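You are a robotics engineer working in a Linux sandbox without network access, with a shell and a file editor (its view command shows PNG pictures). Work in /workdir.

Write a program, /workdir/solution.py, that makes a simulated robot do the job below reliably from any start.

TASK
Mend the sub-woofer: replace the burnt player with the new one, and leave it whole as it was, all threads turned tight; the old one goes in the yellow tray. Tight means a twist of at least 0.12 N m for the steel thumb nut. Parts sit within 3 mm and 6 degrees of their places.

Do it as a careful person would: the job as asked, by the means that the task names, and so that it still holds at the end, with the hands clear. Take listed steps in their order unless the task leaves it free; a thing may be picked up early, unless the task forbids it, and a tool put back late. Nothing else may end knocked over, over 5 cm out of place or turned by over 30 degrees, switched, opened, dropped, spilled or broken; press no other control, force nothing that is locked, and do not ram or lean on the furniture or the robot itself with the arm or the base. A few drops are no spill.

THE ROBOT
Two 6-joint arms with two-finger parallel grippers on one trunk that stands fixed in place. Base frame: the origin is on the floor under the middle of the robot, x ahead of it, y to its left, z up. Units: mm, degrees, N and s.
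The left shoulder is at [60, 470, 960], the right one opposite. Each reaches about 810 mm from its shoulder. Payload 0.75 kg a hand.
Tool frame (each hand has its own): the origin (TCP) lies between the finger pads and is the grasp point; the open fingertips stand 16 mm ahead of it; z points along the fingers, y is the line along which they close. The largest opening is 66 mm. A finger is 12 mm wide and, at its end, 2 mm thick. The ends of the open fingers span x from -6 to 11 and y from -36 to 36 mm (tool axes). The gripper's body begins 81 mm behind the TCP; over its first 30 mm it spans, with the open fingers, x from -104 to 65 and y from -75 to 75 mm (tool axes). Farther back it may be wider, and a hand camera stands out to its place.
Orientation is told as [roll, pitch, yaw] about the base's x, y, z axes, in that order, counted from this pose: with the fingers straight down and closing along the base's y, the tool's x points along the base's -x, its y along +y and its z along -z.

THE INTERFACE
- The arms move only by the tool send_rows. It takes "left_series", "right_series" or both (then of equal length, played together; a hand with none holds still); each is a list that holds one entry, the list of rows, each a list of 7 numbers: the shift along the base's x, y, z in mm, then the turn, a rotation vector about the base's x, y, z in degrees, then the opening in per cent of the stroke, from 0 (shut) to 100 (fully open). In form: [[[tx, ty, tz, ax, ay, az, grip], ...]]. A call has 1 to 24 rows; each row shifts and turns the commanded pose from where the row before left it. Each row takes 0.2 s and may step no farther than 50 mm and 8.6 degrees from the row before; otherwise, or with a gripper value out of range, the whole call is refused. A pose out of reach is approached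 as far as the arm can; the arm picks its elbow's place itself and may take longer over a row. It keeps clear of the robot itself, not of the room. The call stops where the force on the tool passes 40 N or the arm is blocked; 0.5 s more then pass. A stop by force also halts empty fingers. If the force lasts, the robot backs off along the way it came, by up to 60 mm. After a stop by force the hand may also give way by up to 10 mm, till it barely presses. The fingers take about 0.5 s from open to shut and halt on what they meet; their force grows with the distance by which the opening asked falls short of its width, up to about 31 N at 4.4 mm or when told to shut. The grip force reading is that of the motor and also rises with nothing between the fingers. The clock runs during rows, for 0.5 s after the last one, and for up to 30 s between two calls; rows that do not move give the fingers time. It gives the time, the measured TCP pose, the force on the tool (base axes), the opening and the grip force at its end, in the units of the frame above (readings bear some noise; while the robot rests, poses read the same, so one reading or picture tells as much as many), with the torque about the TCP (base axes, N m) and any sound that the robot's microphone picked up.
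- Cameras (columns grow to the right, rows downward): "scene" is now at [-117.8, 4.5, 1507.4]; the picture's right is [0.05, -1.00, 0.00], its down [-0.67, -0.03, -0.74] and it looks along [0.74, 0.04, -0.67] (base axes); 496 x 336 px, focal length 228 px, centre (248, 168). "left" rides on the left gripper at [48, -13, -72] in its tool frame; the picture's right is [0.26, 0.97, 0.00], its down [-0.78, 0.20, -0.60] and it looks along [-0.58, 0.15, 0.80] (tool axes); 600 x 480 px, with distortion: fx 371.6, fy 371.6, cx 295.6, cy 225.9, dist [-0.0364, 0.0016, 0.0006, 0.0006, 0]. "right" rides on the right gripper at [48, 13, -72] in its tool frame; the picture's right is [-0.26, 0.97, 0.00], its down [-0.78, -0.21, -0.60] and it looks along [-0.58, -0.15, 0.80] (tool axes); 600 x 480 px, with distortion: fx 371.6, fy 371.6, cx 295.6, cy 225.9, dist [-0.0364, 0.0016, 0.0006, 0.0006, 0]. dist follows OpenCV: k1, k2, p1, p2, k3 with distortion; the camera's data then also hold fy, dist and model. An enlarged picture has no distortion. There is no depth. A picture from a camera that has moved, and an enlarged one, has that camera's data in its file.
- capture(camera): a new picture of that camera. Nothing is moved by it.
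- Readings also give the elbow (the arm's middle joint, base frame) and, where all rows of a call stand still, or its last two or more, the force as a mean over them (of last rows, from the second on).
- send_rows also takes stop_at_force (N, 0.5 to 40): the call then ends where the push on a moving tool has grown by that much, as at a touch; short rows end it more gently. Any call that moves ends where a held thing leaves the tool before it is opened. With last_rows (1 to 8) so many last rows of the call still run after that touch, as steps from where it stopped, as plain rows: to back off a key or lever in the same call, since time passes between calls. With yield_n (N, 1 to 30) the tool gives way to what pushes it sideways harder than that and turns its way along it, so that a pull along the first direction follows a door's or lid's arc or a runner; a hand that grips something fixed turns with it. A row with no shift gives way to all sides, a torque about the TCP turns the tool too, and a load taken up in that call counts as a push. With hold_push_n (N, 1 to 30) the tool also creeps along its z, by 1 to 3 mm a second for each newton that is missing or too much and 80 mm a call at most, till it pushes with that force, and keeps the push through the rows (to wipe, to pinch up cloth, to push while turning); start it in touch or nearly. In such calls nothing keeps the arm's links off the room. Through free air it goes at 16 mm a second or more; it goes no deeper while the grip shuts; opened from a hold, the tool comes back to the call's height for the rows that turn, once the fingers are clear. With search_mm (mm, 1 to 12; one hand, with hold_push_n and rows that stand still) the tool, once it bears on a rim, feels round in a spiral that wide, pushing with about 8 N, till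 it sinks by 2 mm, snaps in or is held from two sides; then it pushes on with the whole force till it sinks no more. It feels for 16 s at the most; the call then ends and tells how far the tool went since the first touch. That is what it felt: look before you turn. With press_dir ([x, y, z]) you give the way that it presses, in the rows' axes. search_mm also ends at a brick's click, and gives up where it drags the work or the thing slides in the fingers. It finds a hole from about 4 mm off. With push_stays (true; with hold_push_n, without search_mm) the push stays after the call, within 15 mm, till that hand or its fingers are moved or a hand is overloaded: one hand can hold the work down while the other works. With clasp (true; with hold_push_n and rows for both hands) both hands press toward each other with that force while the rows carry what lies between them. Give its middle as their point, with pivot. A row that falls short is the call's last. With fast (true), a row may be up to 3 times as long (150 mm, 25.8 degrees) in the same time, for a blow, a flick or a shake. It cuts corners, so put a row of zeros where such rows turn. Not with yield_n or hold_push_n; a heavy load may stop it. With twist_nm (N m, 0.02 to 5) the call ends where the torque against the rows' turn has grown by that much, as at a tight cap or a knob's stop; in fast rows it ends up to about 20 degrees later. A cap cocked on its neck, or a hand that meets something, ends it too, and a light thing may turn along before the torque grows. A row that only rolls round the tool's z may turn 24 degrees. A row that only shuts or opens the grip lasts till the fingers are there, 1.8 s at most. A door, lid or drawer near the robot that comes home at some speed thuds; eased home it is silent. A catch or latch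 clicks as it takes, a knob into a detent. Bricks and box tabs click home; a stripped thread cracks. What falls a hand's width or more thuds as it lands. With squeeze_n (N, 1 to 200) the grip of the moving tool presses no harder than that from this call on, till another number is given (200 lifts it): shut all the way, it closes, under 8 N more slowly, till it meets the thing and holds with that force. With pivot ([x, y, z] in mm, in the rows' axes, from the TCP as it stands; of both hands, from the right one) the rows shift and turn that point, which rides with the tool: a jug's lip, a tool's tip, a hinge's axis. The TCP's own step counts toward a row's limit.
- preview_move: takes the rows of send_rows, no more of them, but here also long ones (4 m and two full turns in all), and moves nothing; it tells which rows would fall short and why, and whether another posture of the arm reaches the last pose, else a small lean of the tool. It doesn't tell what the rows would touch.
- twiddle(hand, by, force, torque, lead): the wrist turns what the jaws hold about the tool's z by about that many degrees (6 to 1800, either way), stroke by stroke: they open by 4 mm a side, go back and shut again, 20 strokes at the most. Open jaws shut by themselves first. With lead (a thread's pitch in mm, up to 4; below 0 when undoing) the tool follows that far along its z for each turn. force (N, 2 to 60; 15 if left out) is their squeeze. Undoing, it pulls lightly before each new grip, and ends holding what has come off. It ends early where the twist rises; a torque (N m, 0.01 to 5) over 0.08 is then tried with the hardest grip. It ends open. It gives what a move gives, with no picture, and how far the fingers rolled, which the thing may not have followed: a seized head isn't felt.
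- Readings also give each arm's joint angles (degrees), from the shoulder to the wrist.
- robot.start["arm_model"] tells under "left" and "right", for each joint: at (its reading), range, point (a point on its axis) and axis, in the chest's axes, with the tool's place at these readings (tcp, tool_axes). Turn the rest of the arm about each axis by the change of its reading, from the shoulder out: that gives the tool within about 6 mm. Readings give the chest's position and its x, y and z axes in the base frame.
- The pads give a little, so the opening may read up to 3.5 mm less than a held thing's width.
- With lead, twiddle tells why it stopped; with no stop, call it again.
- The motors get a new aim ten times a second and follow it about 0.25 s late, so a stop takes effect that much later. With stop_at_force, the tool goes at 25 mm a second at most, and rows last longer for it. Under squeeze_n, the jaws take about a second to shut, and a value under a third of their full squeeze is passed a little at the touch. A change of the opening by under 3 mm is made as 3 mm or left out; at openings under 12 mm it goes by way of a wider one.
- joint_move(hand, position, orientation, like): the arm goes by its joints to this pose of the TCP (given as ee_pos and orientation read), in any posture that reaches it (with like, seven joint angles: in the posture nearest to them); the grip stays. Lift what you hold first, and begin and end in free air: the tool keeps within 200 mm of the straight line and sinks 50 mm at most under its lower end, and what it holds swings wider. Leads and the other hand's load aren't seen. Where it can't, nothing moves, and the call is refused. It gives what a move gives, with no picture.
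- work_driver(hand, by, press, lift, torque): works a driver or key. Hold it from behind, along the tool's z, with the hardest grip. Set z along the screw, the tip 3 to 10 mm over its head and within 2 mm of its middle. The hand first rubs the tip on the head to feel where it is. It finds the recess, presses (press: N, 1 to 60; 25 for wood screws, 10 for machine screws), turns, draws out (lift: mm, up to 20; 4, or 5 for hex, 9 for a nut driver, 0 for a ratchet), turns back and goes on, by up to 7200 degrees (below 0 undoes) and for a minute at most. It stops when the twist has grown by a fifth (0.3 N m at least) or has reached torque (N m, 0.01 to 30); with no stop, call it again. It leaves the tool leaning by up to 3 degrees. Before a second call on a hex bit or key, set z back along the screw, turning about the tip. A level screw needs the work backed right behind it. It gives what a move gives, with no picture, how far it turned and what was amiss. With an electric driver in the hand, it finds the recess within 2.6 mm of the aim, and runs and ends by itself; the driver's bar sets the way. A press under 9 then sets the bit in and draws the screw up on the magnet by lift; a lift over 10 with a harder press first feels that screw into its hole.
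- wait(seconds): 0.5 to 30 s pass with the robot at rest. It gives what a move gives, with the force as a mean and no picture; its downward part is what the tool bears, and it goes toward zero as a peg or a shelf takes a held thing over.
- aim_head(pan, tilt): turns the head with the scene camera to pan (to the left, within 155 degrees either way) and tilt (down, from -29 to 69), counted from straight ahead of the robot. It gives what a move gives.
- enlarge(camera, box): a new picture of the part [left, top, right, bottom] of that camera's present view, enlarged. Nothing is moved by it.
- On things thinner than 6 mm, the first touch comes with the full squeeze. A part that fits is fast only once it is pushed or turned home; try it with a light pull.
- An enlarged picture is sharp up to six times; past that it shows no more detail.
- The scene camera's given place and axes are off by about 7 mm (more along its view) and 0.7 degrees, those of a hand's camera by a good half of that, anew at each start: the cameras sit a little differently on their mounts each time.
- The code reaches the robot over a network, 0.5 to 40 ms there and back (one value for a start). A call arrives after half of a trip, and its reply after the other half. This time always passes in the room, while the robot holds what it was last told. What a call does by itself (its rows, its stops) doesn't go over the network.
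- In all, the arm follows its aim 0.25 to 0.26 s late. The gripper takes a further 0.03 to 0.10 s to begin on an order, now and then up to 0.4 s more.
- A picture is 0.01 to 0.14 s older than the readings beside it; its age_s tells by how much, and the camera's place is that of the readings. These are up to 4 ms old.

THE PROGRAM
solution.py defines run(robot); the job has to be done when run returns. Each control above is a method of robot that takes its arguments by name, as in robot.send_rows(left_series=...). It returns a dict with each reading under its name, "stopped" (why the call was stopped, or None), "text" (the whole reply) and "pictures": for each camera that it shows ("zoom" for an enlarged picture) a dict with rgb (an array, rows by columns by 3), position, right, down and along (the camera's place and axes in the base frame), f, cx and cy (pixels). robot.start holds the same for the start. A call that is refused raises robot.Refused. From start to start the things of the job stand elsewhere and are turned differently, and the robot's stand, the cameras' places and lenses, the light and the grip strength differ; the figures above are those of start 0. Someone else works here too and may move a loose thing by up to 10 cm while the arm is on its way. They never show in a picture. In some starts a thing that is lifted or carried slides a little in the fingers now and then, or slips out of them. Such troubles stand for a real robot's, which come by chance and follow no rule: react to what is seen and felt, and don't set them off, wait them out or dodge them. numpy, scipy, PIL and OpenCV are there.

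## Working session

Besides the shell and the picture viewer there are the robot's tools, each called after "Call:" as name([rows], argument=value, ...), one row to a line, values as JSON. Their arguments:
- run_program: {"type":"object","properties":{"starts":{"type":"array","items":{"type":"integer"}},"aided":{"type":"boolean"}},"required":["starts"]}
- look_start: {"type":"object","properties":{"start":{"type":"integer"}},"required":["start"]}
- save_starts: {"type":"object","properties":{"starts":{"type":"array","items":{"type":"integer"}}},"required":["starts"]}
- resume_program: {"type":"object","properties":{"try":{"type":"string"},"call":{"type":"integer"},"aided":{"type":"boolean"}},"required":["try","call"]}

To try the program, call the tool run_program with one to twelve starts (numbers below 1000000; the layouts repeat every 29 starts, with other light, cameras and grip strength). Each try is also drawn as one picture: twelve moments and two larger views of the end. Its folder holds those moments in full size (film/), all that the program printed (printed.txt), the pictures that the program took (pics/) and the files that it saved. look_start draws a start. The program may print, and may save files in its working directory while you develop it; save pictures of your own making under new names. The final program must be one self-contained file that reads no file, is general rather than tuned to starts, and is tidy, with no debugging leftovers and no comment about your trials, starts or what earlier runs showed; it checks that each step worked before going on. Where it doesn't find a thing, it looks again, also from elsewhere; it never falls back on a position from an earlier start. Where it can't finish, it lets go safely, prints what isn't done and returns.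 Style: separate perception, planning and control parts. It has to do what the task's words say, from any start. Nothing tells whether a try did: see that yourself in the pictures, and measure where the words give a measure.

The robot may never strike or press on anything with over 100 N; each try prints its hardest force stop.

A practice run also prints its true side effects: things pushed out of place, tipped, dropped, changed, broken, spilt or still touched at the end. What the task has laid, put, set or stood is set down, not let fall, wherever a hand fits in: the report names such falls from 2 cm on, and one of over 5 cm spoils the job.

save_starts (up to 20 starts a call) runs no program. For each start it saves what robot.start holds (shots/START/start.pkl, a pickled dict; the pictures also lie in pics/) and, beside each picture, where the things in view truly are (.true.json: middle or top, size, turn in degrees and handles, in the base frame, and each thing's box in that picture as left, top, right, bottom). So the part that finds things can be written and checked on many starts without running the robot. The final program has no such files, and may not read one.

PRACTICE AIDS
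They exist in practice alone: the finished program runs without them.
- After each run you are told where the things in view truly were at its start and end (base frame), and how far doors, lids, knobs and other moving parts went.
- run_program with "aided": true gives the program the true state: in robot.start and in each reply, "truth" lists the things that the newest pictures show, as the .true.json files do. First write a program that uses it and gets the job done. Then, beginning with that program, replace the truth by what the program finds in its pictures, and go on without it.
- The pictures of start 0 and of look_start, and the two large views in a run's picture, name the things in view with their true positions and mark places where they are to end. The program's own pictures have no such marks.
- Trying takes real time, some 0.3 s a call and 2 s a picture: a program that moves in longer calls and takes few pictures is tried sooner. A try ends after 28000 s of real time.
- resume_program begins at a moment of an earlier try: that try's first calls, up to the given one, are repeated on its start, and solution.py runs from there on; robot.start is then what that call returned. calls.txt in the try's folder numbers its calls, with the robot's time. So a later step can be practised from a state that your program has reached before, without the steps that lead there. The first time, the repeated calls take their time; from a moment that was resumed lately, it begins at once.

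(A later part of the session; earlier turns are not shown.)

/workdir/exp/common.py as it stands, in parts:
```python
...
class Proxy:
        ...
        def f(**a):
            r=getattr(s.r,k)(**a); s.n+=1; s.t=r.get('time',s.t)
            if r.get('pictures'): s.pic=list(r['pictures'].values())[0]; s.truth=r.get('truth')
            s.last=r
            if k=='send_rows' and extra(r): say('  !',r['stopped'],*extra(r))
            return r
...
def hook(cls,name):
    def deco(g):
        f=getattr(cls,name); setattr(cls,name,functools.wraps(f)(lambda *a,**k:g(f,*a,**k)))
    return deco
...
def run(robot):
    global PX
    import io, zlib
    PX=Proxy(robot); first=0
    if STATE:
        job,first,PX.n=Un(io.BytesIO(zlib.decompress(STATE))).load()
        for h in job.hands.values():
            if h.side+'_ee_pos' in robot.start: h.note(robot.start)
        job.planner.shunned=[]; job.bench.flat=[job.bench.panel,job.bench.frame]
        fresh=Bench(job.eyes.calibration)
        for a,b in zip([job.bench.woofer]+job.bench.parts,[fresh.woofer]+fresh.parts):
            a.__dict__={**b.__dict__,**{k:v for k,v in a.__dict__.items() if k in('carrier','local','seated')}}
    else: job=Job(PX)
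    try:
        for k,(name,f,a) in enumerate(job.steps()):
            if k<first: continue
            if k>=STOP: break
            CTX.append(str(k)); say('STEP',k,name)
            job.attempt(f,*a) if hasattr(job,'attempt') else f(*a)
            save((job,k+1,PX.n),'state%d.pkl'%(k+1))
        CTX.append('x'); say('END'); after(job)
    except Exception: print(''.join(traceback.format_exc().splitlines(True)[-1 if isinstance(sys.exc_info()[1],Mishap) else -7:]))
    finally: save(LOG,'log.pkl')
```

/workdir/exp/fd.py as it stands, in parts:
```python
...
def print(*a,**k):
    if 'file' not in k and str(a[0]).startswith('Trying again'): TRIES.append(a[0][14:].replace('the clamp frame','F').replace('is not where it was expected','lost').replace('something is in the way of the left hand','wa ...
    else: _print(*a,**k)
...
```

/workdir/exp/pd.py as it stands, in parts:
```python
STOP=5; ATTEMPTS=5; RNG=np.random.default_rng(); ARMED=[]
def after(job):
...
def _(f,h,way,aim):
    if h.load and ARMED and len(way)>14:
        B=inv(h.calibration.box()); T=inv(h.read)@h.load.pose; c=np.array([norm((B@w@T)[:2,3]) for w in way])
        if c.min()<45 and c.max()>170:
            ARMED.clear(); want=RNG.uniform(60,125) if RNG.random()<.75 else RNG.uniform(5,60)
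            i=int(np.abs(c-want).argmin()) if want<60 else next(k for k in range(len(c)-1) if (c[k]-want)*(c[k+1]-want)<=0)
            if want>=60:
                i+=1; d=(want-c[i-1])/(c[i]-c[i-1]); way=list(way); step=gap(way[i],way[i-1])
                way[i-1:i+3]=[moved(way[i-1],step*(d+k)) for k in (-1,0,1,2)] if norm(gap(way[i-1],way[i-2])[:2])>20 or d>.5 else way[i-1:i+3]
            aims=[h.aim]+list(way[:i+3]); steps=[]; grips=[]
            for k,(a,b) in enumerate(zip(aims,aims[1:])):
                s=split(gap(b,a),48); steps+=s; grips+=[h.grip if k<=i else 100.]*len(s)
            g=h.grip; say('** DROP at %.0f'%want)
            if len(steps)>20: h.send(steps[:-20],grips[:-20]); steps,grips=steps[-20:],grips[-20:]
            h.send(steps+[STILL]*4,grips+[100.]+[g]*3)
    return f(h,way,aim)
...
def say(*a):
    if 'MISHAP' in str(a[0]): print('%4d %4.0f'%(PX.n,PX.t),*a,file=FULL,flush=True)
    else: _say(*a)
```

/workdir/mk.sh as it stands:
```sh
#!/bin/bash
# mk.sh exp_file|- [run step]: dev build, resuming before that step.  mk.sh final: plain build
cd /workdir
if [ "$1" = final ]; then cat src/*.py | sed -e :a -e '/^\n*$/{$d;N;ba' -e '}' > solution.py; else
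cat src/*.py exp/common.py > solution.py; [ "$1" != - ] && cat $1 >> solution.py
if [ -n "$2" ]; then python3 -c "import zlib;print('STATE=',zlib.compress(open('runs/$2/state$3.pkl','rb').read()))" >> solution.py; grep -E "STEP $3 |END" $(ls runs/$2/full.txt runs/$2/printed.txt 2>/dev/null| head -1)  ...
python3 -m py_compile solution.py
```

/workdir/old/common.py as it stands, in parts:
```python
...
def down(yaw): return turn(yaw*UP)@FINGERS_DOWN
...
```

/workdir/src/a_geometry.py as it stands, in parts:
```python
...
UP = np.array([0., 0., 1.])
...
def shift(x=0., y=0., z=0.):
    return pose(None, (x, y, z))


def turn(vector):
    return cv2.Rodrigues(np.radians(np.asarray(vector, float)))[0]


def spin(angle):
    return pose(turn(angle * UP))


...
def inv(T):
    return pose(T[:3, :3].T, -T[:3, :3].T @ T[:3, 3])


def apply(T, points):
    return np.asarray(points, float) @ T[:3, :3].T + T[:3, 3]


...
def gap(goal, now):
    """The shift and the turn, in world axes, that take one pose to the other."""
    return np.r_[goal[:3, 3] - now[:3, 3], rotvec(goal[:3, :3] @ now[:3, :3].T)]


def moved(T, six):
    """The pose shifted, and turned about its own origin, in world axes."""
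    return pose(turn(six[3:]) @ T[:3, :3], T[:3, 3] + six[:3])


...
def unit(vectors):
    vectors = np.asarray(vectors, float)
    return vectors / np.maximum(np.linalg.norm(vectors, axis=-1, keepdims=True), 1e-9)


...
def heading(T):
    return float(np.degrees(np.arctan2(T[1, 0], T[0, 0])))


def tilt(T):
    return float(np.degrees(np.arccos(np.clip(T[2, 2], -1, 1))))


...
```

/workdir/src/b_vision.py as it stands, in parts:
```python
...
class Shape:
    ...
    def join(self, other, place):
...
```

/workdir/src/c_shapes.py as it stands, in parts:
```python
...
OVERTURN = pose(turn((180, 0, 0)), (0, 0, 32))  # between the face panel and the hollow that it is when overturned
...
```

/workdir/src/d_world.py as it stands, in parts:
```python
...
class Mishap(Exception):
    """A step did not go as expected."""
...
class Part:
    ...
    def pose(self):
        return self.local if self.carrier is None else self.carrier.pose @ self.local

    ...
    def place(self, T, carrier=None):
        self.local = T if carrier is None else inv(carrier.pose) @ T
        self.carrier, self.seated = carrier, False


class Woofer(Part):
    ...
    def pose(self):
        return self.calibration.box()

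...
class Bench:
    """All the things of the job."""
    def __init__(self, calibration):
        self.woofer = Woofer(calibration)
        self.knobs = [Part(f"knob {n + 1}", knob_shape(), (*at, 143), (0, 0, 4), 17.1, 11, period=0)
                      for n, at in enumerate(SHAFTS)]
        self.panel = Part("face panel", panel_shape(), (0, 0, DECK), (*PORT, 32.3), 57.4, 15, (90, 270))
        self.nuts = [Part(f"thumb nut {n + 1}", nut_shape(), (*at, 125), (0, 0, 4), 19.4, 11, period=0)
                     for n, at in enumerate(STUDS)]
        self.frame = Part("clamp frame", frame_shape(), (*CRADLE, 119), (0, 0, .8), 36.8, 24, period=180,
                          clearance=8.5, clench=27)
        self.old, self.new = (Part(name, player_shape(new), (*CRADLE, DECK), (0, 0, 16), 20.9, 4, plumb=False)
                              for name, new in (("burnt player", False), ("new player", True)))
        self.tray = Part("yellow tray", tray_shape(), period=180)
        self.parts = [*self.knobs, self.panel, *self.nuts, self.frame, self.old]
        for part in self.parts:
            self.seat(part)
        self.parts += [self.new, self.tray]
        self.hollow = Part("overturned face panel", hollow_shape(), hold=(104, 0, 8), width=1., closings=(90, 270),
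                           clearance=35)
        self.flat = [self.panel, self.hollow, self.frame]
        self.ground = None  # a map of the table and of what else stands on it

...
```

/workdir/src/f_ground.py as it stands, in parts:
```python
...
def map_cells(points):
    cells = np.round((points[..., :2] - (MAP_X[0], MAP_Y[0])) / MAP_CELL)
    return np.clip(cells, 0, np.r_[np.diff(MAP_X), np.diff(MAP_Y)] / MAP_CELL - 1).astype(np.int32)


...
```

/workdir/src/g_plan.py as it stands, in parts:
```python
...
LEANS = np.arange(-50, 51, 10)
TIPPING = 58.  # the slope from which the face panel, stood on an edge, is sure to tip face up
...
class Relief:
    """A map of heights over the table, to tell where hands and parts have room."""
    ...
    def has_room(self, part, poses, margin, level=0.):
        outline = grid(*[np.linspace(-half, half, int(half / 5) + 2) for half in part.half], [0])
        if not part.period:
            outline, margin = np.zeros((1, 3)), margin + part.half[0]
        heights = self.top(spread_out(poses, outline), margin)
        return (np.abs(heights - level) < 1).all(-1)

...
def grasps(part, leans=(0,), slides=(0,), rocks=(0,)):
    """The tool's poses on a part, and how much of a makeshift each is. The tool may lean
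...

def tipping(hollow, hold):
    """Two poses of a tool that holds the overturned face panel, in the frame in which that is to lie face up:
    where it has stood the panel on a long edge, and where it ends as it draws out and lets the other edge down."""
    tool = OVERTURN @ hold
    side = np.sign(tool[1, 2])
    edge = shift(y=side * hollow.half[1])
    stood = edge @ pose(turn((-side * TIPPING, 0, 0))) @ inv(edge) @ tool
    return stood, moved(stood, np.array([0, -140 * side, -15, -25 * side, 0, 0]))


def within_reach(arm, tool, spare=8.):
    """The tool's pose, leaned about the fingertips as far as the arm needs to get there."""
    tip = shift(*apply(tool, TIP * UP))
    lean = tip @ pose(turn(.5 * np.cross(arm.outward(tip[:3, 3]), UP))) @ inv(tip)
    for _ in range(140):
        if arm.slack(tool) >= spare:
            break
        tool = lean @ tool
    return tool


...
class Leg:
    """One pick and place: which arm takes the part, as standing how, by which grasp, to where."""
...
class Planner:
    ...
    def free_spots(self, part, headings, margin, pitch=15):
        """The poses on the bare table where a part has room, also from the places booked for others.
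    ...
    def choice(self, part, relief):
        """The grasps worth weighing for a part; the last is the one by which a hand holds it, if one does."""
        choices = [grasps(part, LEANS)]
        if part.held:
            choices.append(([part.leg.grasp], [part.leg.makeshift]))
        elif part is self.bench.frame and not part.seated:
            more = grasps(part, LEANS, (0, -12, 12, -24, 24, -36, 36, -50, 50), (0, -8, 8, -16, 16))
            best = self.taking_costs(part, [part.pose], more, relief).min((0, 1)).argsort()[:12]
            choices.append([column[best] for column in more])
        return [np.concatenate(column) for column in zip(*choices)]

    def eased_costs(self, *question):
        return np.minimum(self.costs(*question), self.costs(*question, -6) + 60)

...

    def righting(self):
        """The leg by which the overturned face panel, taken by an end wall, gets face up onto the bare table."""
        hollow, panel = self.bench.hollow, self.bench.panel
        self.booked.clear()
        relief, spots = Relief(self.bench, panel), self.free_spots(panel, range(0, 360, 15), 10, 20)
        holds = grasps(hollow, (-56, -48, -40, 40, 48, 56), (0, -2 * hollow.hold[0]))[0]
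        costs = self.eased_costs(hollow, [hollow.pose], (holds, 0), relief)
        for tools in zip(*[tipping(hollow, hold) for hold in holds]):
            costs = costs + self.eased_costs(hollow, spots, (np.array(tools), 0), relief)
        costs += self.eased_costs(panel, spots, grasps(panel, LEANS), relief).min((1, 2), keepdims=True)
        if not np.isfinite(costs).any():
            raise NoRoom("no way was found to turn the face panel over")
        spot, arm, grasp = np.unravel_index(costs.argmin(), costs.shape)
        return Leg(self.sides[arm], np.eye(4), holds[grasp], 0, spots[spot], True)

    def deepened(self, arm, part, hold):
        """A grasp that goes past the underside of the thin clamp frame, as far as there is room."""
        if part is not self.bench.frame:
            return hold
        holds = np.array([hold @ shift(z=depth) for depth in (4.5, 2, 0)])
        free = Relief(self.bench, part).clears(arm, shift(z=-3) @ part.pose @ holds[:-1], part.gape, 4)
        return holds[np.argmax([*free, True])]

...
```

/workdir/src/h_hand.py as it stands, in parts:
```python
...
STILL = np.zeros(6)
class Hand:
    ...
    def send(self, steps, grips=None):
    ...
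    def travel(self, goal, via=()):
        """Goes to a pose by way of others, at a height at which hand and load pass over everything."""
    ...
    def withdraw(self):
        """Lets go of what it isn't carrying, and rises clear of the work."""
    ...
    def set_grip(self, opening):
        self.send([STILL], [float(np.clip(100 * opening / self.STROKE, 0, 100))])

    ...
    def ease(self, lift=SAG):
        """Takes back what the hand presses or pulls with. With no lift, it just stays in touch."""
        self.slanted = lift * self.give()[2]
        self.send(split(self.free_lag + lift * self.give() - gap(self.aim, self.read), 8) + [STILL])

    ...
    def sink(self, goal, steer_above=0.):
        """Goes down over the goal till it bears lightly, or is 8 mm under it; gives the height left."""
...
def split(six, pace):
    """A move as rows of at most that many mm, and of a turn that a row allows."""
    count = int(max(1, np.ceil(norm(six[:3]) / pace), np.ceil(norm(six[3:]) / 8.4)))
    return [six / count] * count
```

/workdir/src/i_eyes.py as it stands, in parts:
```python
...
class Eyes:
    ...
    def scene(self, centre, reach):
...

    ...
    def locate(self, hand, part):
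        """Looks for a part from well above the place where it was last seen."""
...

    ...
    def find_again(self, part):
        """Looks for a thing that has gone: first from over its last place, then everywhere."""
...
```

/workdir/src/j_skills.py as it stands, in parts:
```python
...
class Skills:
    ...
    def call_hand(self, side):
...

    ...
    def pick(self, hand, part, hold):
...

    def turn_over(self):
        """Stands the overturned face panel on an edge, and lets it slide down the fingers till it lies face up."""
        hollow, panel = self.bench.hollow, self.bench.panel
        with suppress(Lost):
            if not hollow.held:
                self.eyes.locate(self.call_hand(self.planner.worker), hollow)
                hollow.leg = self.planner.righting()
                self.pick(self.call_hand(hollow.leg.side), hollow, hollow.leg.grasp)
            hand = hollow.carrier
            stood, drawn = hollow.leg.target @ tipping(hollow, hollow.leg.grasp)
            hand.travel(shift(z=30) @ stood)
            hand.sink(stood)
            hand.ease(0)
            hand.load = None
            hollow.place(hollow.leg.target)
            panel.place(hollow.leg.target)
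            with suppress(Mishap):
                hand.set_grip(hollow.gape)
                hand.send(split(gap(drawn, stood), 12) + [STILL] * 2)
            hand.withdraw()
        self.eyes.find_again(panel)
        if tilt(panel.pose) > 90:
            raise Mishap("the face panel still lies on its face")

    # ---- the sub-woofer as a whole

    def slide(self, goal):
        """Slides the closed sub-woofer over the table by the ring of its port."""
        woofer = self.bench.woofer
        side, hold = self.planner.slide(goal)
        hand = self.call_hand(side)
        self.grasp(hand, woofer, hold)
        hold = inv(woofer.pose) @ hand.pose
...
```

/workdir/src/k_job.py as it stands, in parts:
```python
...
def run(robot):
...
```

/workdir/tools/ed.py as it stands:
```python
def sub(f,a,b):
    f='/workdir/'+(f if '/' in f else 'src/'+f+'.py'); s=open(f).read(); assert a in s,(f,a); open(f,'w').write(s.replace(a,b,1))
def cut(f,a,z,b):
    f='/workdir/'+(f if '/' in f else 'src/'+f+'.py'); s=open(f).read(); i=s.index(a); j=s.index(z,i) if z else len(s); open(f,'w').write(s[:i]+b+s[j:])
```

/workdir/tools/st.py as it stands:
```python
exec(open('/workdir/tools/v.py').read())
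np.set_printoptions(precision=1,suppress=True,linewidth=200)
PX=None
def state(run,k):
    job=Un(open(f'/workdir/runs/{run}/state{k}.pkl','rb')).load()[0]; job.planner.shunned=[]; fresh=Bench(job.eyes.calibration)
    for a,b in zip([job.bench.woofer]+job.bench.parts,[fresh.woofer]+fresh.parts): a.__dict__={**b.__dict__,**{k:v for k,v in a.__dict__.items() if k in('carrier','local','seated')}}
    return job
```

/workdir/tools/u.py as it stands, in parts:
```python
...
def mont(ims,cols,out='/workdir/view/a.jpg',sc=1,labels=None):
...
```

```bash
cd /workdir && cat > /tmp/f2.py <<'E'
exec(open('/workdir/tools/st.py').read())
from multiprocessing import Pool
def one(run):
    job=state(run,5); b=job.bench; pl=job.planner; h=b.hollow=Bench(job.eyes.calibration).hollow; b.flat=[b.panel,b.hollow,b.frame]
    pl.booked.clear(); rel=Relief(b,b.panel); spots=pl.free_spots(b.panel,range(0,360,15),6,15); o=''
    for name,holds in (('end',grasps(h,(-56,-48,-40,40,48,56))[0]),('long',np.array([shift(y=74)@spin(90)@shift(-104)@g for g in grasps(h,(-56,-48,-40,40,48,56))[0]]))):
        def tip(hold):
            if name=='end': return tipping(h,hold)
            tool=OVERTURN@hold; side=np.sign(tool[0,2]); e=shift(side*105); st=e@pose(turn((0,side*64,0)))@inv(e)@tool
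            return st,moved(st,np.array([-185*side,0,-40,0,25*side,0]))
        take=np.isfinite(pl.eased_costs(h,spots@shift(z=4),(holds,0),rel)); st,dr=[np.isfinite(pl.eased_costs(h,spots,(np.array(t),0),rel)) for t in zip(*map(tip,holds))]
        o+=' | %s take %4d stood %4d both %4d relay %4d'%(name,take.any((1,2)).sum(),st.any((1,2)).sum(),(st&dr).any((1,2)).sum(),(take&(st&dr).any(0)).any((1,2)).sum())
    return '%-9s%s spots %4d'%(run[4:],b.woofer.pose[:2,3].round(),len(spots))+o
with Pool(2) as p: print(*p.map(one,open('/tmp/all29.txt').read().split()),sep='\n')
E
time python3 /tmp/f2.py
```

```text
start87  [415. 143.] spots  252 | end take   62 stood   51 both   19 relay    5 | long take   44 stood   96 both   13 relay   22
start146 [355.  41.] spots  248 | end take   75 stood   65 both   39 relay   36 | long take  133 stood  115 both   59 relay  129
start89  [425. 149.] spots 3026 | end take  668 stood  486 both  315 relay  405 | long take  663 stood  583 both  306 relay  663
start90  [390. 151.] spots  600 | end take  106 stood   76 both   47 relay   36 | long take   53 stood   41 both    2 relay    1
start62  [416. 142.] spots 2328 | end take  312 stood  222 both  155 relay  138 | long take  227 stood  162 both   49 relay  202
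start121 [389. 113.] spots  800 | end take  252 stood  181 both  139 relay  119 | long take  204 stood  175 both   89 relay  175
start122 [406. 130.] spots  154 | end take   48 stood   43 both    4 relay   13 | long take  113 stood  121 both   45 relay  113
start94  [399. 153.] spots 1166 | end take  321 stood  230 both  175 relay  189 | long take  262 stood  199 both  107 relay  197
start66  [421. 155.] spots  594 | end take  204 stood  154 both   72 relay  129 | long take  270 stood  350 both  149 relay  259
start67  [426. 152.] spots 1530 | end take  498 stood  348 both  266 relay  237 | long take  402 stood  242 both  166 relay  371
start126 [386. 109.] spots  268 | end take   46 stood   46 both   16 relay   12 | long take   94 stood  101 both   37 relay   81
start98  [441. 177.] spots 1996 | end take  393 stood  283 both  225 relay  220 | long take  312 stood  219 both  134 relay  289
start99  [372.  82.] spots 1568 | end take  684 stood  612 both  482 relay  468 | long take  697 stood  568 both  488 relay  676
start129 [367.  73.] spots  904 | end take  501 stood  524 both  409 relay  309 | long take  575 stood  616 both  472 relay  575
start101 [457. 198.] spots  226 | end take   45 stood   40 both   25 relay    2 | long take   65 stood   72 both    7 relay   18
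start73  [427. 151.] spots 1170 | end take  127 stood  101 both   76 relay   74 | long take   58 stood   64 both   15 relay   14
start132 [382. 103.] spots  210 | end take   63 stood   68 both   23 relay   30 | long take  122 stood  148 both   77 relay  122
start104 [397. 152.] spots  210 | end take   82 stood   72 both   54 relay    3 | long take   65 stood   83 both   37 relay    0
start134 [366.  73.] spots  320 | end take  130 stood  112 both   46 relay   54 | long take  137 stood  155 both   66 relay  105
start77  [422. 149.] spots   84 | end take   30 stood   30 both   19 relay   12 | long take   22 stood   52 both    2 relay    6
start136 [428. 162.] spots 1954 | end take  454 stood  324 both  246 relay  258 | long take  372 stood  331 both  168 relay  372
start137 [368.  73.] spots  220 | end take   96 stood   79 both   23 relay   26 | long take  117 stood  132 both   51 relay  109
start138 [369.  73.] spots  174 | end take   57 stood   45 both    5 relay   14 | long take   94 stood  133 both   37 relay   79
start81  [424. 151.] spots 2458 | end take  209 stood  122 both   83 relay   63 | long take  114 stood  112 both   17 relay   28
start140 [385. 110.] spots 1372 | end take  237 stood  171 both  148 relay  128 | long take  194 stood   80 both   49 relay  158
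start112 [440. 164.] spots 1452 | end take  276 stood  228 both  128 relay  160 | long take  209 stood  165 both   57 relay  181
start142 [431. 163.] spots  432 | end take  133 stood   95 both   40 relay   62 | long take  119 stood  180 both   80 relay  113
start85  [412. 138.] spots  418 | end take  108 stood   78 both   63 relay   33 | long take   41 stood   44 both    6 relay    0
start86  [417. 147.] spots 1438 | end take  223 stood  150 both   83 relay   89 | long take  135 stood  165 both   23 relay   40
real	0m23.009s
user	0m38.201s
sys	0m5.312s
```

```bash
cd /workdir && cat > /tmp/e2.py <<'E'
exec(open('/workdir/tools/ed.py').read())
cut('g_plan','def tipping(hollow','def within_reach(','''def wall_grasps(hollow, leans):
    """The tool's poses on the middles of the overturned face panel's four walls."""
    x, y = hollow.half - 1
    walls = shift(y=y), shift(y=-y), shift(x) @ spin(90), shift(-x) @ spin(90)
    holds, makeshift = grasps(hollow, leans)
    return np.concatenate([wall @ holds for wall in walls]), np.tile(makeshift, len(walls))


def tipping(hollow, hold):
    """Two poses of a tool that holds the overturned face panel, in the frame in which that is to lie face up:
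    where it has stood the panel on one edge, and where it ends as it draws out and lets the other edge down."""
    tool = OVERTURN @ hold
    way = unit(tool[:3, 2] * (1, 1, 0))
    half, axis = np.abs(way[:2]) @ hollow.half, np.cross(UP, way)
    stood = shift(*half * way) @ pose(turn(TIPPING * axis)) @ shift(*-half * way) @ tool
    return stood, moved(stood, np.r_[-(1.5 * half + 28) * way + (62 - stood[2, 3]) * UP, 25 * axis])


''')
cut('g_plan','    def righting(self):','    def deepened(','''    def righting(self):
        """The next leg of the way by which the overturned face panel gets face up onto the bare table:
        the last one tips it over, and one before it lays it where a leaning hand can get at it."""
        hollow, panel, box = self.bench.hollow, self.bench.panel, self.bench.woofer.pose
        self.booked.clear()
        relief, spots = Relief(self.bench, panel), self.free_spots(panel, range(0, 360, 15), 6)
        spots = spots[spots[:, 0, 3] < box[0, 3] + 90]  # the cabinet may hide things behind it
        holds = wall_grasps(hollow, (-56, -48, -40, 40, 48, 56))[0]
        put = sum(self.eased_costs(hollow, spots, (np.array(tools), 0), relief)
                  for tools in zip(*[tipping(hollow, hold) for hold in holds]))
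        put += self.eased_costs(panel, spots, grasps(panel, LEANS), relief).min((1, 2), keepdims=True)
        put += 60 * ~relief.has_room(panel, spots, 20)[:, None, None]
        total = self.eased_costs(hollow, np.r_[[hollow.pose], spots], (holds, 0), relief) + put.min(0, initial=np.inf)
        if np.isinf(total[0].min()):
            prices = total[1:].min((1, 2))
            leg = self.leg(hollow, spots[np.isfinite(prices)], prices[np.isfinite(prices)] / 4)
            leg.last = False
            return leg
        arm, grasp = np.unravel_index(total[0].argmin(), total[0].shape)
        return Leg(self.sides[arm], np.eye(4), holds[grasp], 0, spots[put[:, arm, grasp].argmin()], True)

''')
sub('g_plan','''        choices = [grasps(part, LEANS)]
''','''        choices = [wall_grasps(part, (-20, 0, 20)) if part is self.bench.hollow else grasps(part, LEANS)]
''')
sub('d_world','''hold=(104, 0, 8), width=1., closings=(90, 270),
                           clearance=35)''','''hold=(0, 0, 8), width=1., clearance=35)''')
cut('j_skills','    def turn_over(self):','    # ---- the sub-woofer as a whole','''    def turn_over(self):
        """Stands the overturned face panel on an edge, and lets it slide down the fingers till it lies face up.
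        Where there is no room for that, it is first laid elsewhere."""
        hollow, panel = self.bench.hollow, self.bench.panel
        with suppress(Lost):
            if not hollow.held:
                self.eyes.locate(self.call_hand(self.planner.worker), hollow)
                hollow.leg = self.planner.righting()
                self.pick(self.call_hand(hollow.leg.side), hollow, hollow.leg.grasp)
            hand, leg = hollow.carrier, hollow.leg
            low, drawn = leg.target @ (tipping(hollow, leg.grasp) if leg.last else [leg.grasp] * 2)
            hand.travel(shift(z=35) @ low)
            hand.sink(low)
            hand.ease(0)
            hand.load = None
            hollow.place(leg.target)
            panel.place(leg.target)
            with suppress(Mishap):
                hand.set_grip(hollow.gape)
                hand.send(split(gap(drawn, low), 12) + [STILL] * 2)
            hand.withdraw()
        self.eyes.find_again(panel)
        if tilt(panel.pose) > 90:
            raise Mishap("the face panel still lies on its face")

''')
E
python3 /tmp/e2.py; cat > tools/flip.py <<'E'
exec(open('/workdir/tools/st.py').read())
from multiprocessing import Pool
POSES=[(-12,214,0),(-49,222,-4),(-69,184,29),(-33,207,11),(-60,200,-8),(-20,250,15)]
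def one(run):
    job=state(run,5); b=job.bench; pl=job.planner; b.hollow=Bench(job.eyes.calibration).hollow; b.flat=[b.panel,b.hollow,b.frame]; o=[]
    for x,y,a in POSES:
        T=b.woofer.pose@shift(x,y,4)@spin(a); s=''
        try:
            for k in range(3):
                b.hollow.place(T); b.panel.place(T@OVERTURN); g=pl.righting()
                if g.last: break
                s+='R'; T=shift(*np.random.normal(0,3,2),4)@g.target@spin(np.random.normal(0,2))
            else: raise NoRoom
            st,dr=g.target@tipping(b.hollow,g.grasp); w=unit(gap(dr,st)[:2]); o.append(s+'%s%s%d/%d'%(g.side[0],'EL'[int(abs(g.grasp[1,3])>60)],180-tilt(g.grasp),np.degrees(np.arctan2(w[1],w[0]))))
        except NoRoom: o.append(s+'--')
    return run[4:]+' %s '%b.woofer.pose[:2,3].round()+' '.join(o)
with Pool(2) as p: R=p.map(one,open('/tmp/all29.txt').read().split())
print(*R,sep='\n'); s=' '.join(R); print('no way',s.count('--'),'relay',s.count(' R'),'of',29*len(POSES))
E
time python3 tools/flip.py
```

```text
start87 [415. 143.] RlE56/90 lE40/90 lE40/90 RlE56/90 lE40/90 RlE56/90
start146 [355.  41.] lL40/120 lL40/120 lL40/120 lL40/120 lL40/120 lL40/90
start89 [425. 149.] lE40/149 lE40/-164 lL40/135 RlL40/105 lL40/135 lE40/150
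start90 [390. 151.] RRR-- RlE40/90 RlE40/90 RlE40/90 RRlE40/90 RRlE40/90
start62 [416. 142.] lE40/105 lE40/90 lE40/90 RlE40/105 lE40/90 lE40/105
start121 [389. 113.] RlL40/90 RlL40/90 lE56/60 RlL40/90 lL40/120 lL40/90
start122 [406. 130.] lE56/0 lL48/104 lL40/105 RlL40/90 lL48/104 lL40/90
start94 [399. 153.] -- -- -- -- -- --
start66 [421. 155.] lE40/149 lE40/90 lL40/135 RlL40/105 lL40/135 lL40/105
start67 [426. 152.] RlE40/90 lE40/90 lE40/90 RRR-- RRlE40/90 RlE40/90
start126 [386. 109.] RlL40/90 RlL40/90 lL56/90 RlL40/90 lL40/90 lL40/90
start98 [441. 177.] lE40/105 lE40/90 lE40/90 RlE40/90 lE40/90 lE40/105
start99 [372.  82.] -- -- -- -- -- --
start129 [367.  73.] RlL40/75 lE56/74 lL56/75 lE56/74 lE40/74 lE40/74
start101 [457. 198.] RlE40/105 lE40/105 lE40/105 lL40/-135 lE40/105 lL40/-135
start73 [427. 151.] -- lE40/90 lE40/90 -- lE40/90 --
start132 [382. 103.] RlL40/90 RlL40/90 lL40/90 RlL40/90 RlL40/90 lL40/90
start104 [397. 152.] RlL40/90 RlL40/90 RlL40/90 RlL40/90 RlL40/90 lL40/90
start134 [366.  73.] lL40/105 lL40/105 RlL40/105 lL40/105 lL40/105 lL40/105
start77 [422. 149.] RlE40/90 lE40/90 lE40/90 RRR-- lE40/90 RlE40/90
start136 [428. 162.] lE40/135 lE40/90 lL40/90 RlL40/105 lL48/90 lL40/105
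start137 [368.  73.] lL40/105 lL40/105 lL40/105 lL40/105 lL40/105 lL40/90
start138 [369.  73.] RlL40/90 lL40/120 lL40/120 lL40/120 lL40/120 lL40/90
start81 [424. 151.] RlE56/90 lE40/90 lE40/90 RlE56/90 RlE56/90 RlE56/90
start140 [385. 110.] -- -- -- -- -- --
start112 [440. 164.] lE40/149 lE40/90 lE40/90 RlE56/90 lE40/90 lL40/119
start142 [431. 163.] lE40/135 lE40/90 lL40/90 RlL40/105 lL48/90 lL40/105
start85 [412. 138.] RlE40/90 lE40/90 lE40/90 RlE40/90 RlE40/90 RlE40/90
start86 [417. 147.] RlE40/90 lE40/90 lE40/90 RlE40/90 lE40/90 RlE40/90
no way 24 relay 54 of 174
real	2m27.342s
user	4m4.994s
sys	0m31.846s
```

```bash
cd /workdir && cat > /tmp/f3.py <<'E'
exec(open('/workdir/tools/st.py').read())
ims=[];labs=[]
for run in ('054_start94','053_start99','055_start140','052_start73','053_start90','052_start77'):
    job=state(run,5); b=job.bench; pl=job.planner; r=Relief(b)
    im=np.ascontiguousarray(cv2.applyColorMap(np.clip(np.sqrt(r.heights)*20,0,255).astype(np.uint8),cv2.COLORMAP_VIRIDIS)[...,::-1])
    if b.panel in pl.booked: cv2.polylines(im,[cv2.convexHull(map_cells(apply(pl.booked[b.panel],np.concatenate(b.panel.shape.corners))))],True,(255,0,0))
    ims.append(np.ascontiguousarray(im.transpose(1,0,2)[::-1,::-1][:350,:480])); labs.append(run)
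mont(ims,3,sc=1,labels=labs)
E
python3 /tmp/f3.py
```

```text
Traceback (most recent call last):
  File "/tmp/f3.py", line 4, in <module>
    job=state(run,5); b=job.bench; pl=job.planner; r=Relief(b)
                                                     ~~~~~~^^^
  File "<string>", line 1041, in __init__
  File "<string>", line 825, in resting
AttributeError: 'Bench' object has no attribute 'hollow'
```

View /workdir/view/a.jpg

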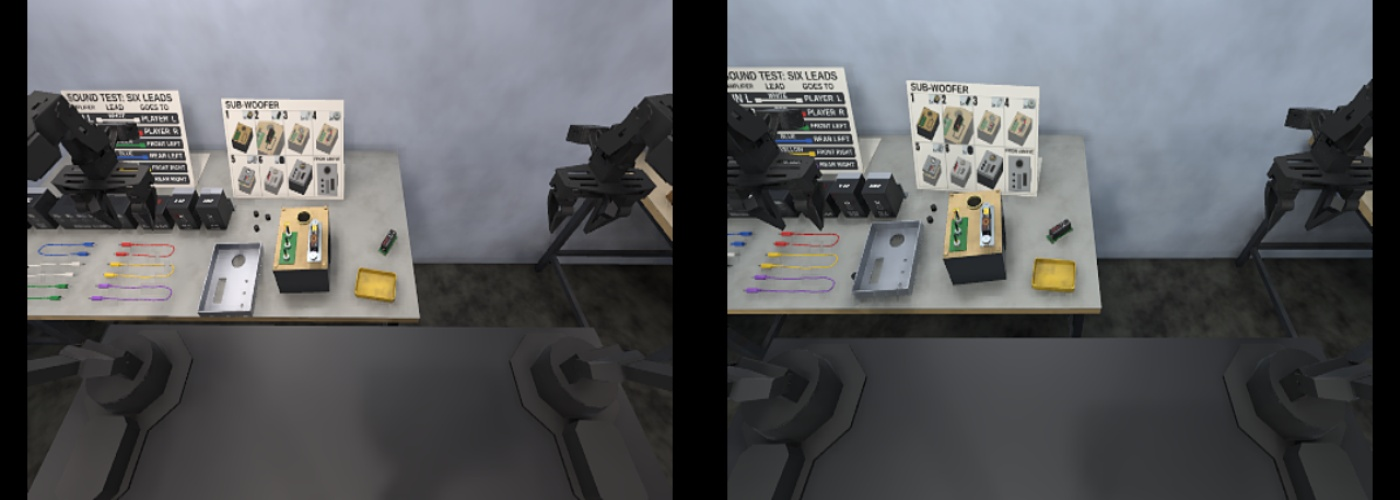

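```bash
cd /workdir && sed -i 's/^    return job$/    job.bench.hollow=fresh.hollow; job.bench.flat=[job.bench.panel,fresh.hollow,job.bench.frame]\n    return job/' tools/st.py && python3 - <<'E'
s=open('exp/common.py').read()
s=s.replace("job.planner.shunned=[]; job.bench.flat=[job.bench.panel,job.bench.frame]\n        fresh=Bench(job.eyes.calibration)\n","job.planner.shunned=[]; fresh=Bench(job.eyes.calibration); job.bench.hollow=fresh.hollow; job.bench.flat=[job.bench.panel,fresh.hollow,job.bench.frame]\n")
open('exp/common.py','w').write(s)
E
python3 /tmp/f3.py
```

```text
(no output)
```

View /workdir/view/a.jpg

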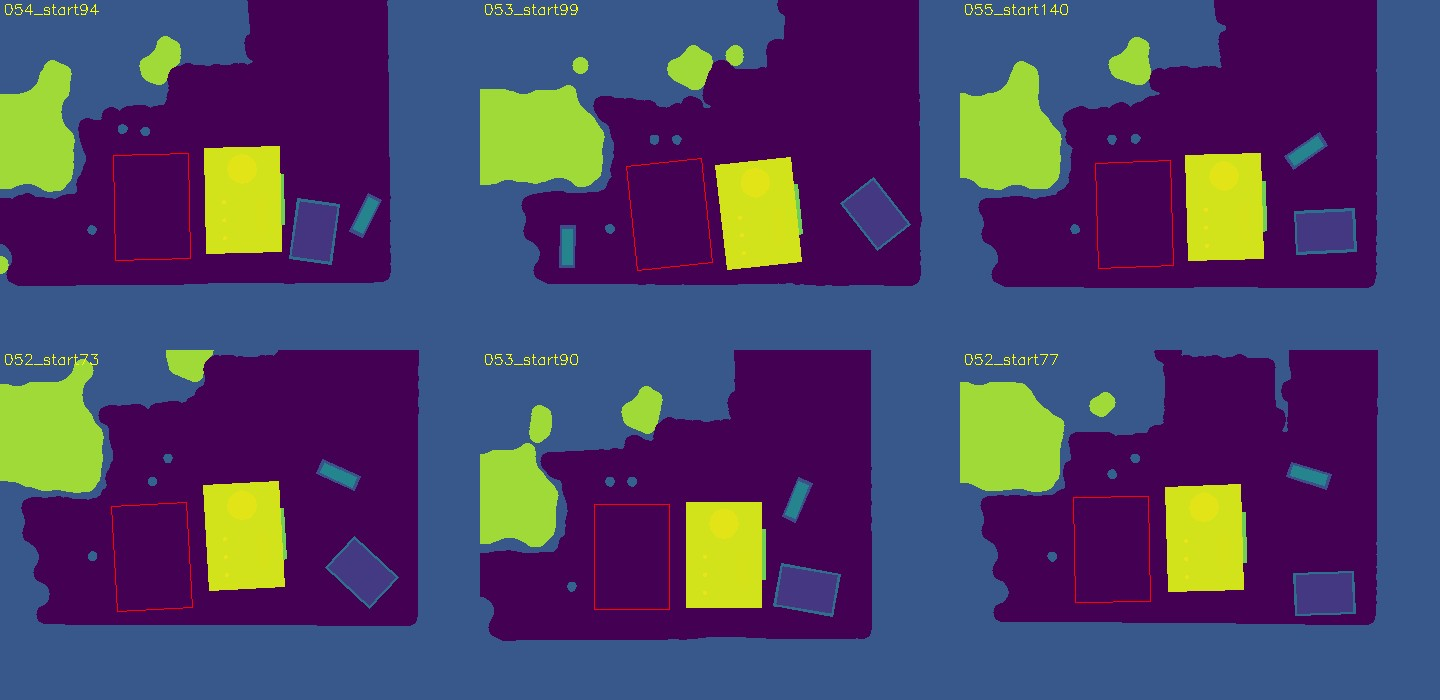

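```bash
cd /workdir && python3 - <<'E'
s=open('exp/pd.py').read()
s=s.replace('ATTEMPTS=5','ATTEMPTS=7').replace('RNG.uniform(60,125) if RNG.random()<.75 else RNG.uniform(5,60)','RNG.uniform(70,125)')
s+='''
EYES=[]
def snap(tag):
    e=EYES[0]; v=e.scene(np.r_[e.bench.woofer.pose[:2,3]+(-20,170),790],(170,260)); v.log['tag']='snap '+tag
    t=[t for t in PX.truth or [] if 'face panel' in t['name'] and 'centre' in t]
    say('** snap',tag,*[(t['centre'],t['yaw'],t.get('tilt')) for t in t])
@hook(Skills,'turn_over')
def _(f,s):
    EYES[:]=[s.eyes]
    try: return f(s)
    finally: EYES.clear()
@hook(Planner,'righting')
def _(f,s):
    g=f(s); say('** righting',g.last,g.side,'EL'[int(abs(g.grasp[1,3])>60)],round(180-tilt(g.grasp)),g.target[:2,3].round(),round(heading(g.target))); return g
@hook(Hand,'sink')
def _(f,h,*a,**k):
    if EYES: snap('over')
    r=f(h,*a,**k)
    if EYES: snap('low %.0f w%.1f'%(r,h.opening))
    return r
@hook(Hand,'withdraw')
def _(f,h):
    if EYES: snap('drawn')
    f(h)
@hook(Skills,'lift')
def _(f,s,h,p,*a):
    if EYES: snap('grasped w%.1f'%h.opening)
    f(s,h,p,*a)
'''
open('exp/pd.py','w').write(s)
E
./mk.sh exp/pd.py; cp -r src old/src_070
```

```text
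(no output)
```

Call:
run_program(starts=[3132,3133,3134,3136,3137,3140,3143,3145,3146,3150,3155,3159], aided=true)

```text
start 3132: the program crashed; ended at 679 s after 497 calls; force stops 0; side effects: sub cabinet was pushed out of place; picture: runs/070_start3132/film.png
truly, at the start (base frame, mm): new player middle [597.0, -63.0, 756.0], turned 128.0 degrees; sub-woofer face panel middle [495.0, 100.0, 870.0], turned -90.0 degrees; burnt player middle [465.0, 62.0, 866.0], turned -90.0 degrees; yellow tray top [383.0, -103.0, 744.0], turned 105.0 degrees; yellow tray middle [383.0, -103.0, 751.0], turned 105.0 degrees; purple jack plug middle [330.0, 764.0, 746.0], turned -180.0 degrees; yellow jack plug middle [365.0, 763.0, 746.0], turned -178.0 degrees; yellow jack plug middle [400.0, 763.0, 746.0], turned -1.0 degrees; yellow audio lead middle [383.0, 652.0, 742.0]; red jack plug middle [437.0, 763.0, 746.0], turned -180.0 degrees; red jack plug middle [473.0, 763.0, 746.0], turned -1.0 degrees; red audio lead middle [455.0, 665.0, 743.0]; small sub-woofer middle [495.0, 100.0, 817.0], turned -90.0 degrees; test player middle [575.0, 683.0, 777.0], turned -90.0 degrees; test amplifier middle [575.0, 888.0, 777.0], turned -90.0 degrees; front right speaker middle [575.0, 570.0, 792.0], turned -90.0 degrees
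truly, at the end (base frame, mm): new player middle [597.0, -63.0, 756.0], turned 128.0 degrees; clamp frame middle [395.0, 120.0, 861.0], turned -88.0 degrees; steel thumb nut middle [341.0, 118.0, 871.0], turned -88.0 degrees; steel thumb nut middle [447.0, 122.0, 871.0], turned -88.0 degrees; sub-woofer face panel middle [386.0, 478.0, 758.0], turned -72.0 degrees; black control knob middle [611.0, 388.0, 747.0], turned -26.0 degrees; black control knob middle [575.0, 310.0, 747.0], turned -88.0 degrees; burnt player middle [394.0, 120.0, 866.0], turned -88.0 degrees; yellow tray top [383.0, -103.0, 744.0], turned 105.0 degrees; small sub-woofer middle [423.0, 159.0, 817.0], turned -88.0 degrees; rear right speaker middle [575.0, 475.0, 792.0], turned -90.0 degrees; yellow audio lead middle [384.0, 656.0, 742.0]; front right speaker middle [575.0, 570.0, 792.0], turned -90.0 degrees
-17. 261.  14.] 180 true ([-25.0, 264.0, 18.0], 177)
257 s5 ** righting True left L 40 [370. 380.] -90
265 s5 ** snap grasped w2.4 ([393.0, 420.0, 758.0], 95.0, 177)
274 s5 ** snap over ([359.0, 321.0, 868.0], -180.0, 62)
283 s5 ** snap low 5 w2.4 ([365.0, 320.0, 843.0], -180.0, 62)
288 s5 ** snap drawn ([380.0, 463.0, 815.0], 174.0, 33)
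293 s5 ** found [-36. 256.   9.] 175 true ([-46.0, 258.0, 18.0], 177)
Trying again: the face panel still lies on its face.
297 s5 ** righting True left L 40 [370. 365.] 90
304 s5 ** snap grasped w2.8 ([373.0, 412.0, 758.0], 142.0, 177)
313 s5 ** snap over ([362.0, 303.0, 870.0], 1.0, 59)
324 s5 ** snap low 2 w2.4 ([366.0, 304.0, 841.0], 0.0, 59)
329 s5 ** snap drawn ([366.0, 446.0, 813.0], 0.0, 32)
334 s5 ** found [-45. 325.  17.] 180 true ([-52.0, 329.0, 18.0], 177)
Trying again: the face panel still lies on its face.
338 s5 ** righting True left L 40 [370. 365.] -90
345 s5 ** snap grasped w2.4 ([364.0, 483.0, 758.0], -65.0, 177)
354 s5 ** snap over ([360.0, 304.0, 870.0], -180.0, 61)
364 s5 ** snap low 4 w2.4 ([365.0, 304.0, 842.0], -180.0, 60)
369 s5 ** snap drawn ([366.0, 446.0, 813.0], 178.0, 32)
374 s5 ** found [-38. 326.  17.] 180 true ([-48.0, 330.0, 18.0], 177)
Trying again: the face panel still lies on its face.
378 s5 ** righting True left L 40 [370. 365.] 90
384 s5 ** snap grasped w2.4 ([368.0, 484.0, 758.0], 124.0, 177)
394 s5 ** snap over ([360.0, 305.0, 868.0], 1.0, 54)
405 s5 ** snap low 1 w2.4 ([365.0, 304.0, 838.0], 1.0, 55)
410 s5 ** snap drawn ([368.0, 452.0, 814.0], 2.0, 33)
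415 s5 ** found [-48. 391.  18.] 180 true ([-57.0, 394.0, 19.0], 178)
Trying again: the face panel still lies on its face.
419 s5 ** righting True left L 40 [370. 365.] -90
426 s5 ** snap grasped w2.4 ([357.0, 548.0, 759.0], -67.0, 178)
435 s5 ** snap over ([361.0, 305.0, 869.0], -179.0, 59)
446 s5 ** snap low 2 w2.4 ([366.0, 304.0, 841.0], -180.0, 59)
451 s5 ** snap drawn ([368.0, 447.0, 813.0], 177.0, 32)
456 s5 ** found [-36. 334.  18.] 180 true ([-44.0, 338.0, 18.0], 177)
Trying again: the face panel still lies on its face.
460 s5 ** righting True left L 40 [370. 365.] 90
467 s5 ** snap grasped w2.4 ([372.0, 492.0, 758.0], 116.0, 177)
476 s5 ** snap over ([361.0, 306.0, 869.0], 1.0, 58)
487 s5 ** snap low 2 w2.4 ([365.0, 305.0, 840.0], 0.0, 57)
492 s5 ** snap drawn ([365.0, 445.0, 812.0], 1.0, 31)
497 s5 ** found [-22. 319.  17.] 177 true ([-30.0, 323.0, 18.0], 177)
<run_path>.Mishap: the face panel still lies on its face

dev

start 3133: the program crashed; ended at 831 s after 522 calls; force stops 0; side effects: sub cabinet was pushed out of place; picture: runs/070_start3133/film.png
truly, at the start (base frame, mm): new player middle [567.0, -189.0, 756.0], turned 73.0 degrees; sub-woofer face panel middle [445.0, -50.0, 870.0], turned -90.0 degrees; black control knob middle [405.0, -12.0, 890.0], turned -90.0 degrees; black control knob middle [441.0, -12.0, 890.0], turned -90.0 degrees; burnt player middle [415.0, -88.0, 866.0], turned -90.0 degrees; yellow tray top [404.0, -205.0, 744.0], turned 178.0 degrees; yellow tray middle [404.0, -205.0, 751.0], turned 178.0 degrees; small sub-woofer middle [445.0, -50.0, 817.0], turned -90.0 degrees
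truly, at the end (base frame, mm): new player middle [567.0, -189.0, 756.0], turned 73.0 degrees; clamp frame middle [338.0, -9.0, 861.0], turned -84.0 degrees; steel thumb nut middle [285.0, -16.0, 871.0], turned -84.0 degrees; steel thumb nut middle [390.0, -4.0, 871.0], turned -84.0 degrees; sub-woofer face panel middle [274.0, 234.0, 758.0], turned 167.0 degrees; black control knob middle [532.0, 186.0, 747.0], turned -141.0 degrees; black control knob middle [486.0, 191.0, 747.0], turned -80.0 degrees; black control knob middle [470.0, 439.0, 747.0], turned 87.0 degrees; burnt player middle [338.0, -10.0, 866.0], turned -84.0 degrees; yellow tray top [404.0, -205.0, 744.0], turned 178.0 degrees; small sub-woofer middle [363.0, 31.0, 817.0], turned -84.0 degrees; rear right speaker middle [525.0, 325.0, 792.0], turned -90.0 degrees; yellow audio lead middle [332.0, 507.0, 742.0]; front right speaker middle [525.0, 420.0, 792.0], turned -90.0 degrees; red audio lead middle [405.0, 515.0, 743.0]; yellow tray middle [404.0, -205.0, 751.0], turned 178.0 degrees
15.] 180 true ([-25.0, 213.0, 19.0], 177)
250 s5 ** righting True left L 40 [340. 245.] 105
257 s5 ** snap grasped w2.4 ([301.0, 250.0, 758.0], 109.0, 177)
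265 s5 ** snap over ([345.0, 191.0, 869.0], 14.0, 59)
278 s5 ** snap low 0 w2.5 ([351.0, 189.0, 842.0], 12.0, 60)
283 s5 ** snap drawn ([319.0, 322.0, 814.0], 13.0, 33)
289 s5 ** found [ 22. 328.  25.] 172 true ([17.0, 332.0, 24.0], 174)
Trying again: the face panel still lies on its face.
293 s5 ** righting True left L 40 [310. 245.] -90
300 s5 ** snap grasped w2.4 ([322.0, 374.0, 763.0], -54.0, 174)
310 s5 ** snap over ([309.0, 195.0, 873.0], -179.0, 40)
325 s5 ** snap low -8 w2.4 ([305.0, 182.0, 837.0], -180.0, 52)
330 s5 ** snap drawn ([309.0, 318.0, 812.0], -176.0, 31)
342 s5 ** found [  0. 301.  12.] 176 true ([-5.0, 304.0, 19.0], 177)
Trying again: the face panel still lies on its face.
346 s5 ** righting True left L 40 [310. 245.] -90
355 s5 ** snap grasped w2.3 ([305.0, 341.0, 759.0], 134.0, 177)
364 s5 ** snap over ([300.0, 189.0, 868.0], -180.0, 62)
375 s5 ** snap low 3 w2.4 ([305.0, 186.0, 842.0], -180.0, 61)
380 s5 ** snap drawn ([311.0, 325.0, 814.0], 176.0, 33)
392 s5 ** found [  6. 324.  12.] 180 true ([1.0, 327.0, 19.0], 177)
Trying again: the face panel still lies on its face.
396 s5 ** righting True left L 40 [340. 245.] 105
403 s5 ** snap grasped w2.4 ([307.0, 365.0, 758.0], 121.0, 177)
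413 s5 ** snap over ([346.0, 188.0, 864.0], 15.0, 55)
424 s5 ** snap low 2 w2.4 ([352.0, 186.0, 837.0], 14.0, 54)
429 s5 ** snap drawn ([325.0, 326.0, 814.0], 7.0, 33)
435 s5 ** found [  4. 317.  19.] 180 true ([-1.0, 321.0, 20.0], 178)
Trying again: the face panel still lies on its face.
439 s5 ** righting True left L 40 [310. 245.] -90
447 s5 ** snap grasped w2.4 ([305.0, 362.0, 759.0], -44.0, 178)
457 s5 ** snap over ([300.0, 183.0, 871.0], -180.0, 60)
469 s5 ** snap low -1 w2.4 ([306.0, 181.0, 841.0], 180.0, 60)
474 s5 ** snap drawn ([312.0, 322.0, 812.0], 179.0, 32)
479 s5 ** found [ 20. 391.  23.] 180 true ([15.0, 395.0, 21.0], 175)
Trying again: the face panel still lies on its face.
483 s5 ** righting True left L 40 [310. 260.] -90
490 s5 ** snap grasped w2.4 ([307.0, 436.0, 760.0], 110.0, 175)
499 s5 ** snap over ([301.0, 201.0, 871.0], 180.0, 64)
510 s5 ** snap low 3 w2.4 ([306.0, 199.0, 844.0], 180.0, 63)
515 s5 ** snap drawn ([316.0, 340.0, 814.0], 173.0, 33)
522 s5 ** found [-49. 200.  19.] 180 true ([-54.0, 202.0, 19.0], 177)
<run_path>.Mishap: the face panel still lies on its face

dev

start 3134: the program crashed; ended at 1507 s after 662 calls; force stops 0; side effects: sub cabinet was pushed out of place; picture: runs/070_start3134/film.png
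truly, at the start (base frame, mm): new player middle [457.0, -60.0, 756.0], turned -125.0 degrees; sub-woofer face panel middle [495.0, 100.0, 870.0], turned -90.0 degrees; black control knob middle [419.0, 138.0, 890.0], turned -90.0 degrees; black control knob middle [455.0, 138.0, 890.0], turned -90.0 degrees; black control knob middle [491.0, 138.0, 890.0], turned -90.0 degrees; burnt player middle [465.0, 62.0, 866.0], turned -90.0 degrees; yellow tray top [342.0, -100.0, 744.0], turned -79.0 degrees; yellow tray middle [342.0, -100.0, 751.0], turned -79.0 degrees; small sub-woofer middle [495.0, 100.0, 817.0], turned -90.0 degrees; rear right speaker middle [575.0, 475.0, 792.0], turned -90.0 degrees
truly, at the end (base frame, mm): new player middle [457.0, -60.0, 756.0], turned -125.0 degrees; clamp frame middle [402.0, 102.0, 861.0], turned -91.0 degrees; steel thumb nut middle [348.0, 103.0, 871.0], turned -91.0 degrees; sub-woofer face panel middle [389.0, 364.0, 815.0], turned -125.0 degrees; black control knob middle [602.0, 342.0, 747.0], turned -148.0 degrees; burnt player middle [401.0, 102.0, 866.0], turned -91.0 degrees; yellow tray top [342.0, -100.0, 744.0], turned -79.0 degrees; small sub-woofer middle [432.0, 140.0, 817.0], turned -91.0 degrees; rear right speaker middle [575.0, 475.0, 792.0], turned -90.0 degrees; front right speaker middle [575.0, 570.0, 792.0], turned -90.0 degrees; yellow audio lead middle [383.0, 652.0, 742.0]; red audio lead middle [455.0, 665.0, 743.0]
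217 sx END
298 s5 ** DROP at 110
Trying again: the face panel is not where it was expected.
305 s5 ** found [ -5. 210.  15.] 180 true ([-2.0, 204.0, 20.0], 177)
307 s5 ** righting False left L 20 [415. 365.] 45
317 s5 ** snap grasped w2.3 ([412.0, 355.0, 758.0], 87.0, 177)
326 s5 ** snap over ([418.0, 363.0, 788.0], 135.0, 176)
337 s5 ** snap low 1 w2.3 ([422.0, 358.0, 758.0], 134.0, 177)
342 s5 ** snap drawn ([425.0, 355.0, 758.0], 134.0, 177)
347 s5 ** found [  6. 210.  18.] 177 true ([11.0, 204.0, 20.0], 177)
Trying again: the face panel still lies on its face.
351 s5 ** righting True left E 56 [415. 335.] 180
357 s5 ** snap grasped w2.3 ([424.0, 354.0, 758.0], 134.0, 177)
366 s5 ** snap over ([416.0, 278.0, 845.0], 85.0, 59)
380 s5 ** snap low -3 w2.3 ([417.0, 277.0, 814.0], 89.0, 58)
385 s5 ** snap drawn ([397.0, 373.0, 810.0], 73.0, 50)
449 s5 ** found [  0. 185.  20.] 0 true ([-25.0, 215.0, 77.0], 90)
Trying again: the face panel was not found.
Trying again: the face panel is not where it was expected.
518 s16 ** found [-14. 191.  20.] 0 true ([-41.0, 220.0, 77.0], 90)
Trying again: the face panel was not found.
Trying again: the face panel is not where it was expected.
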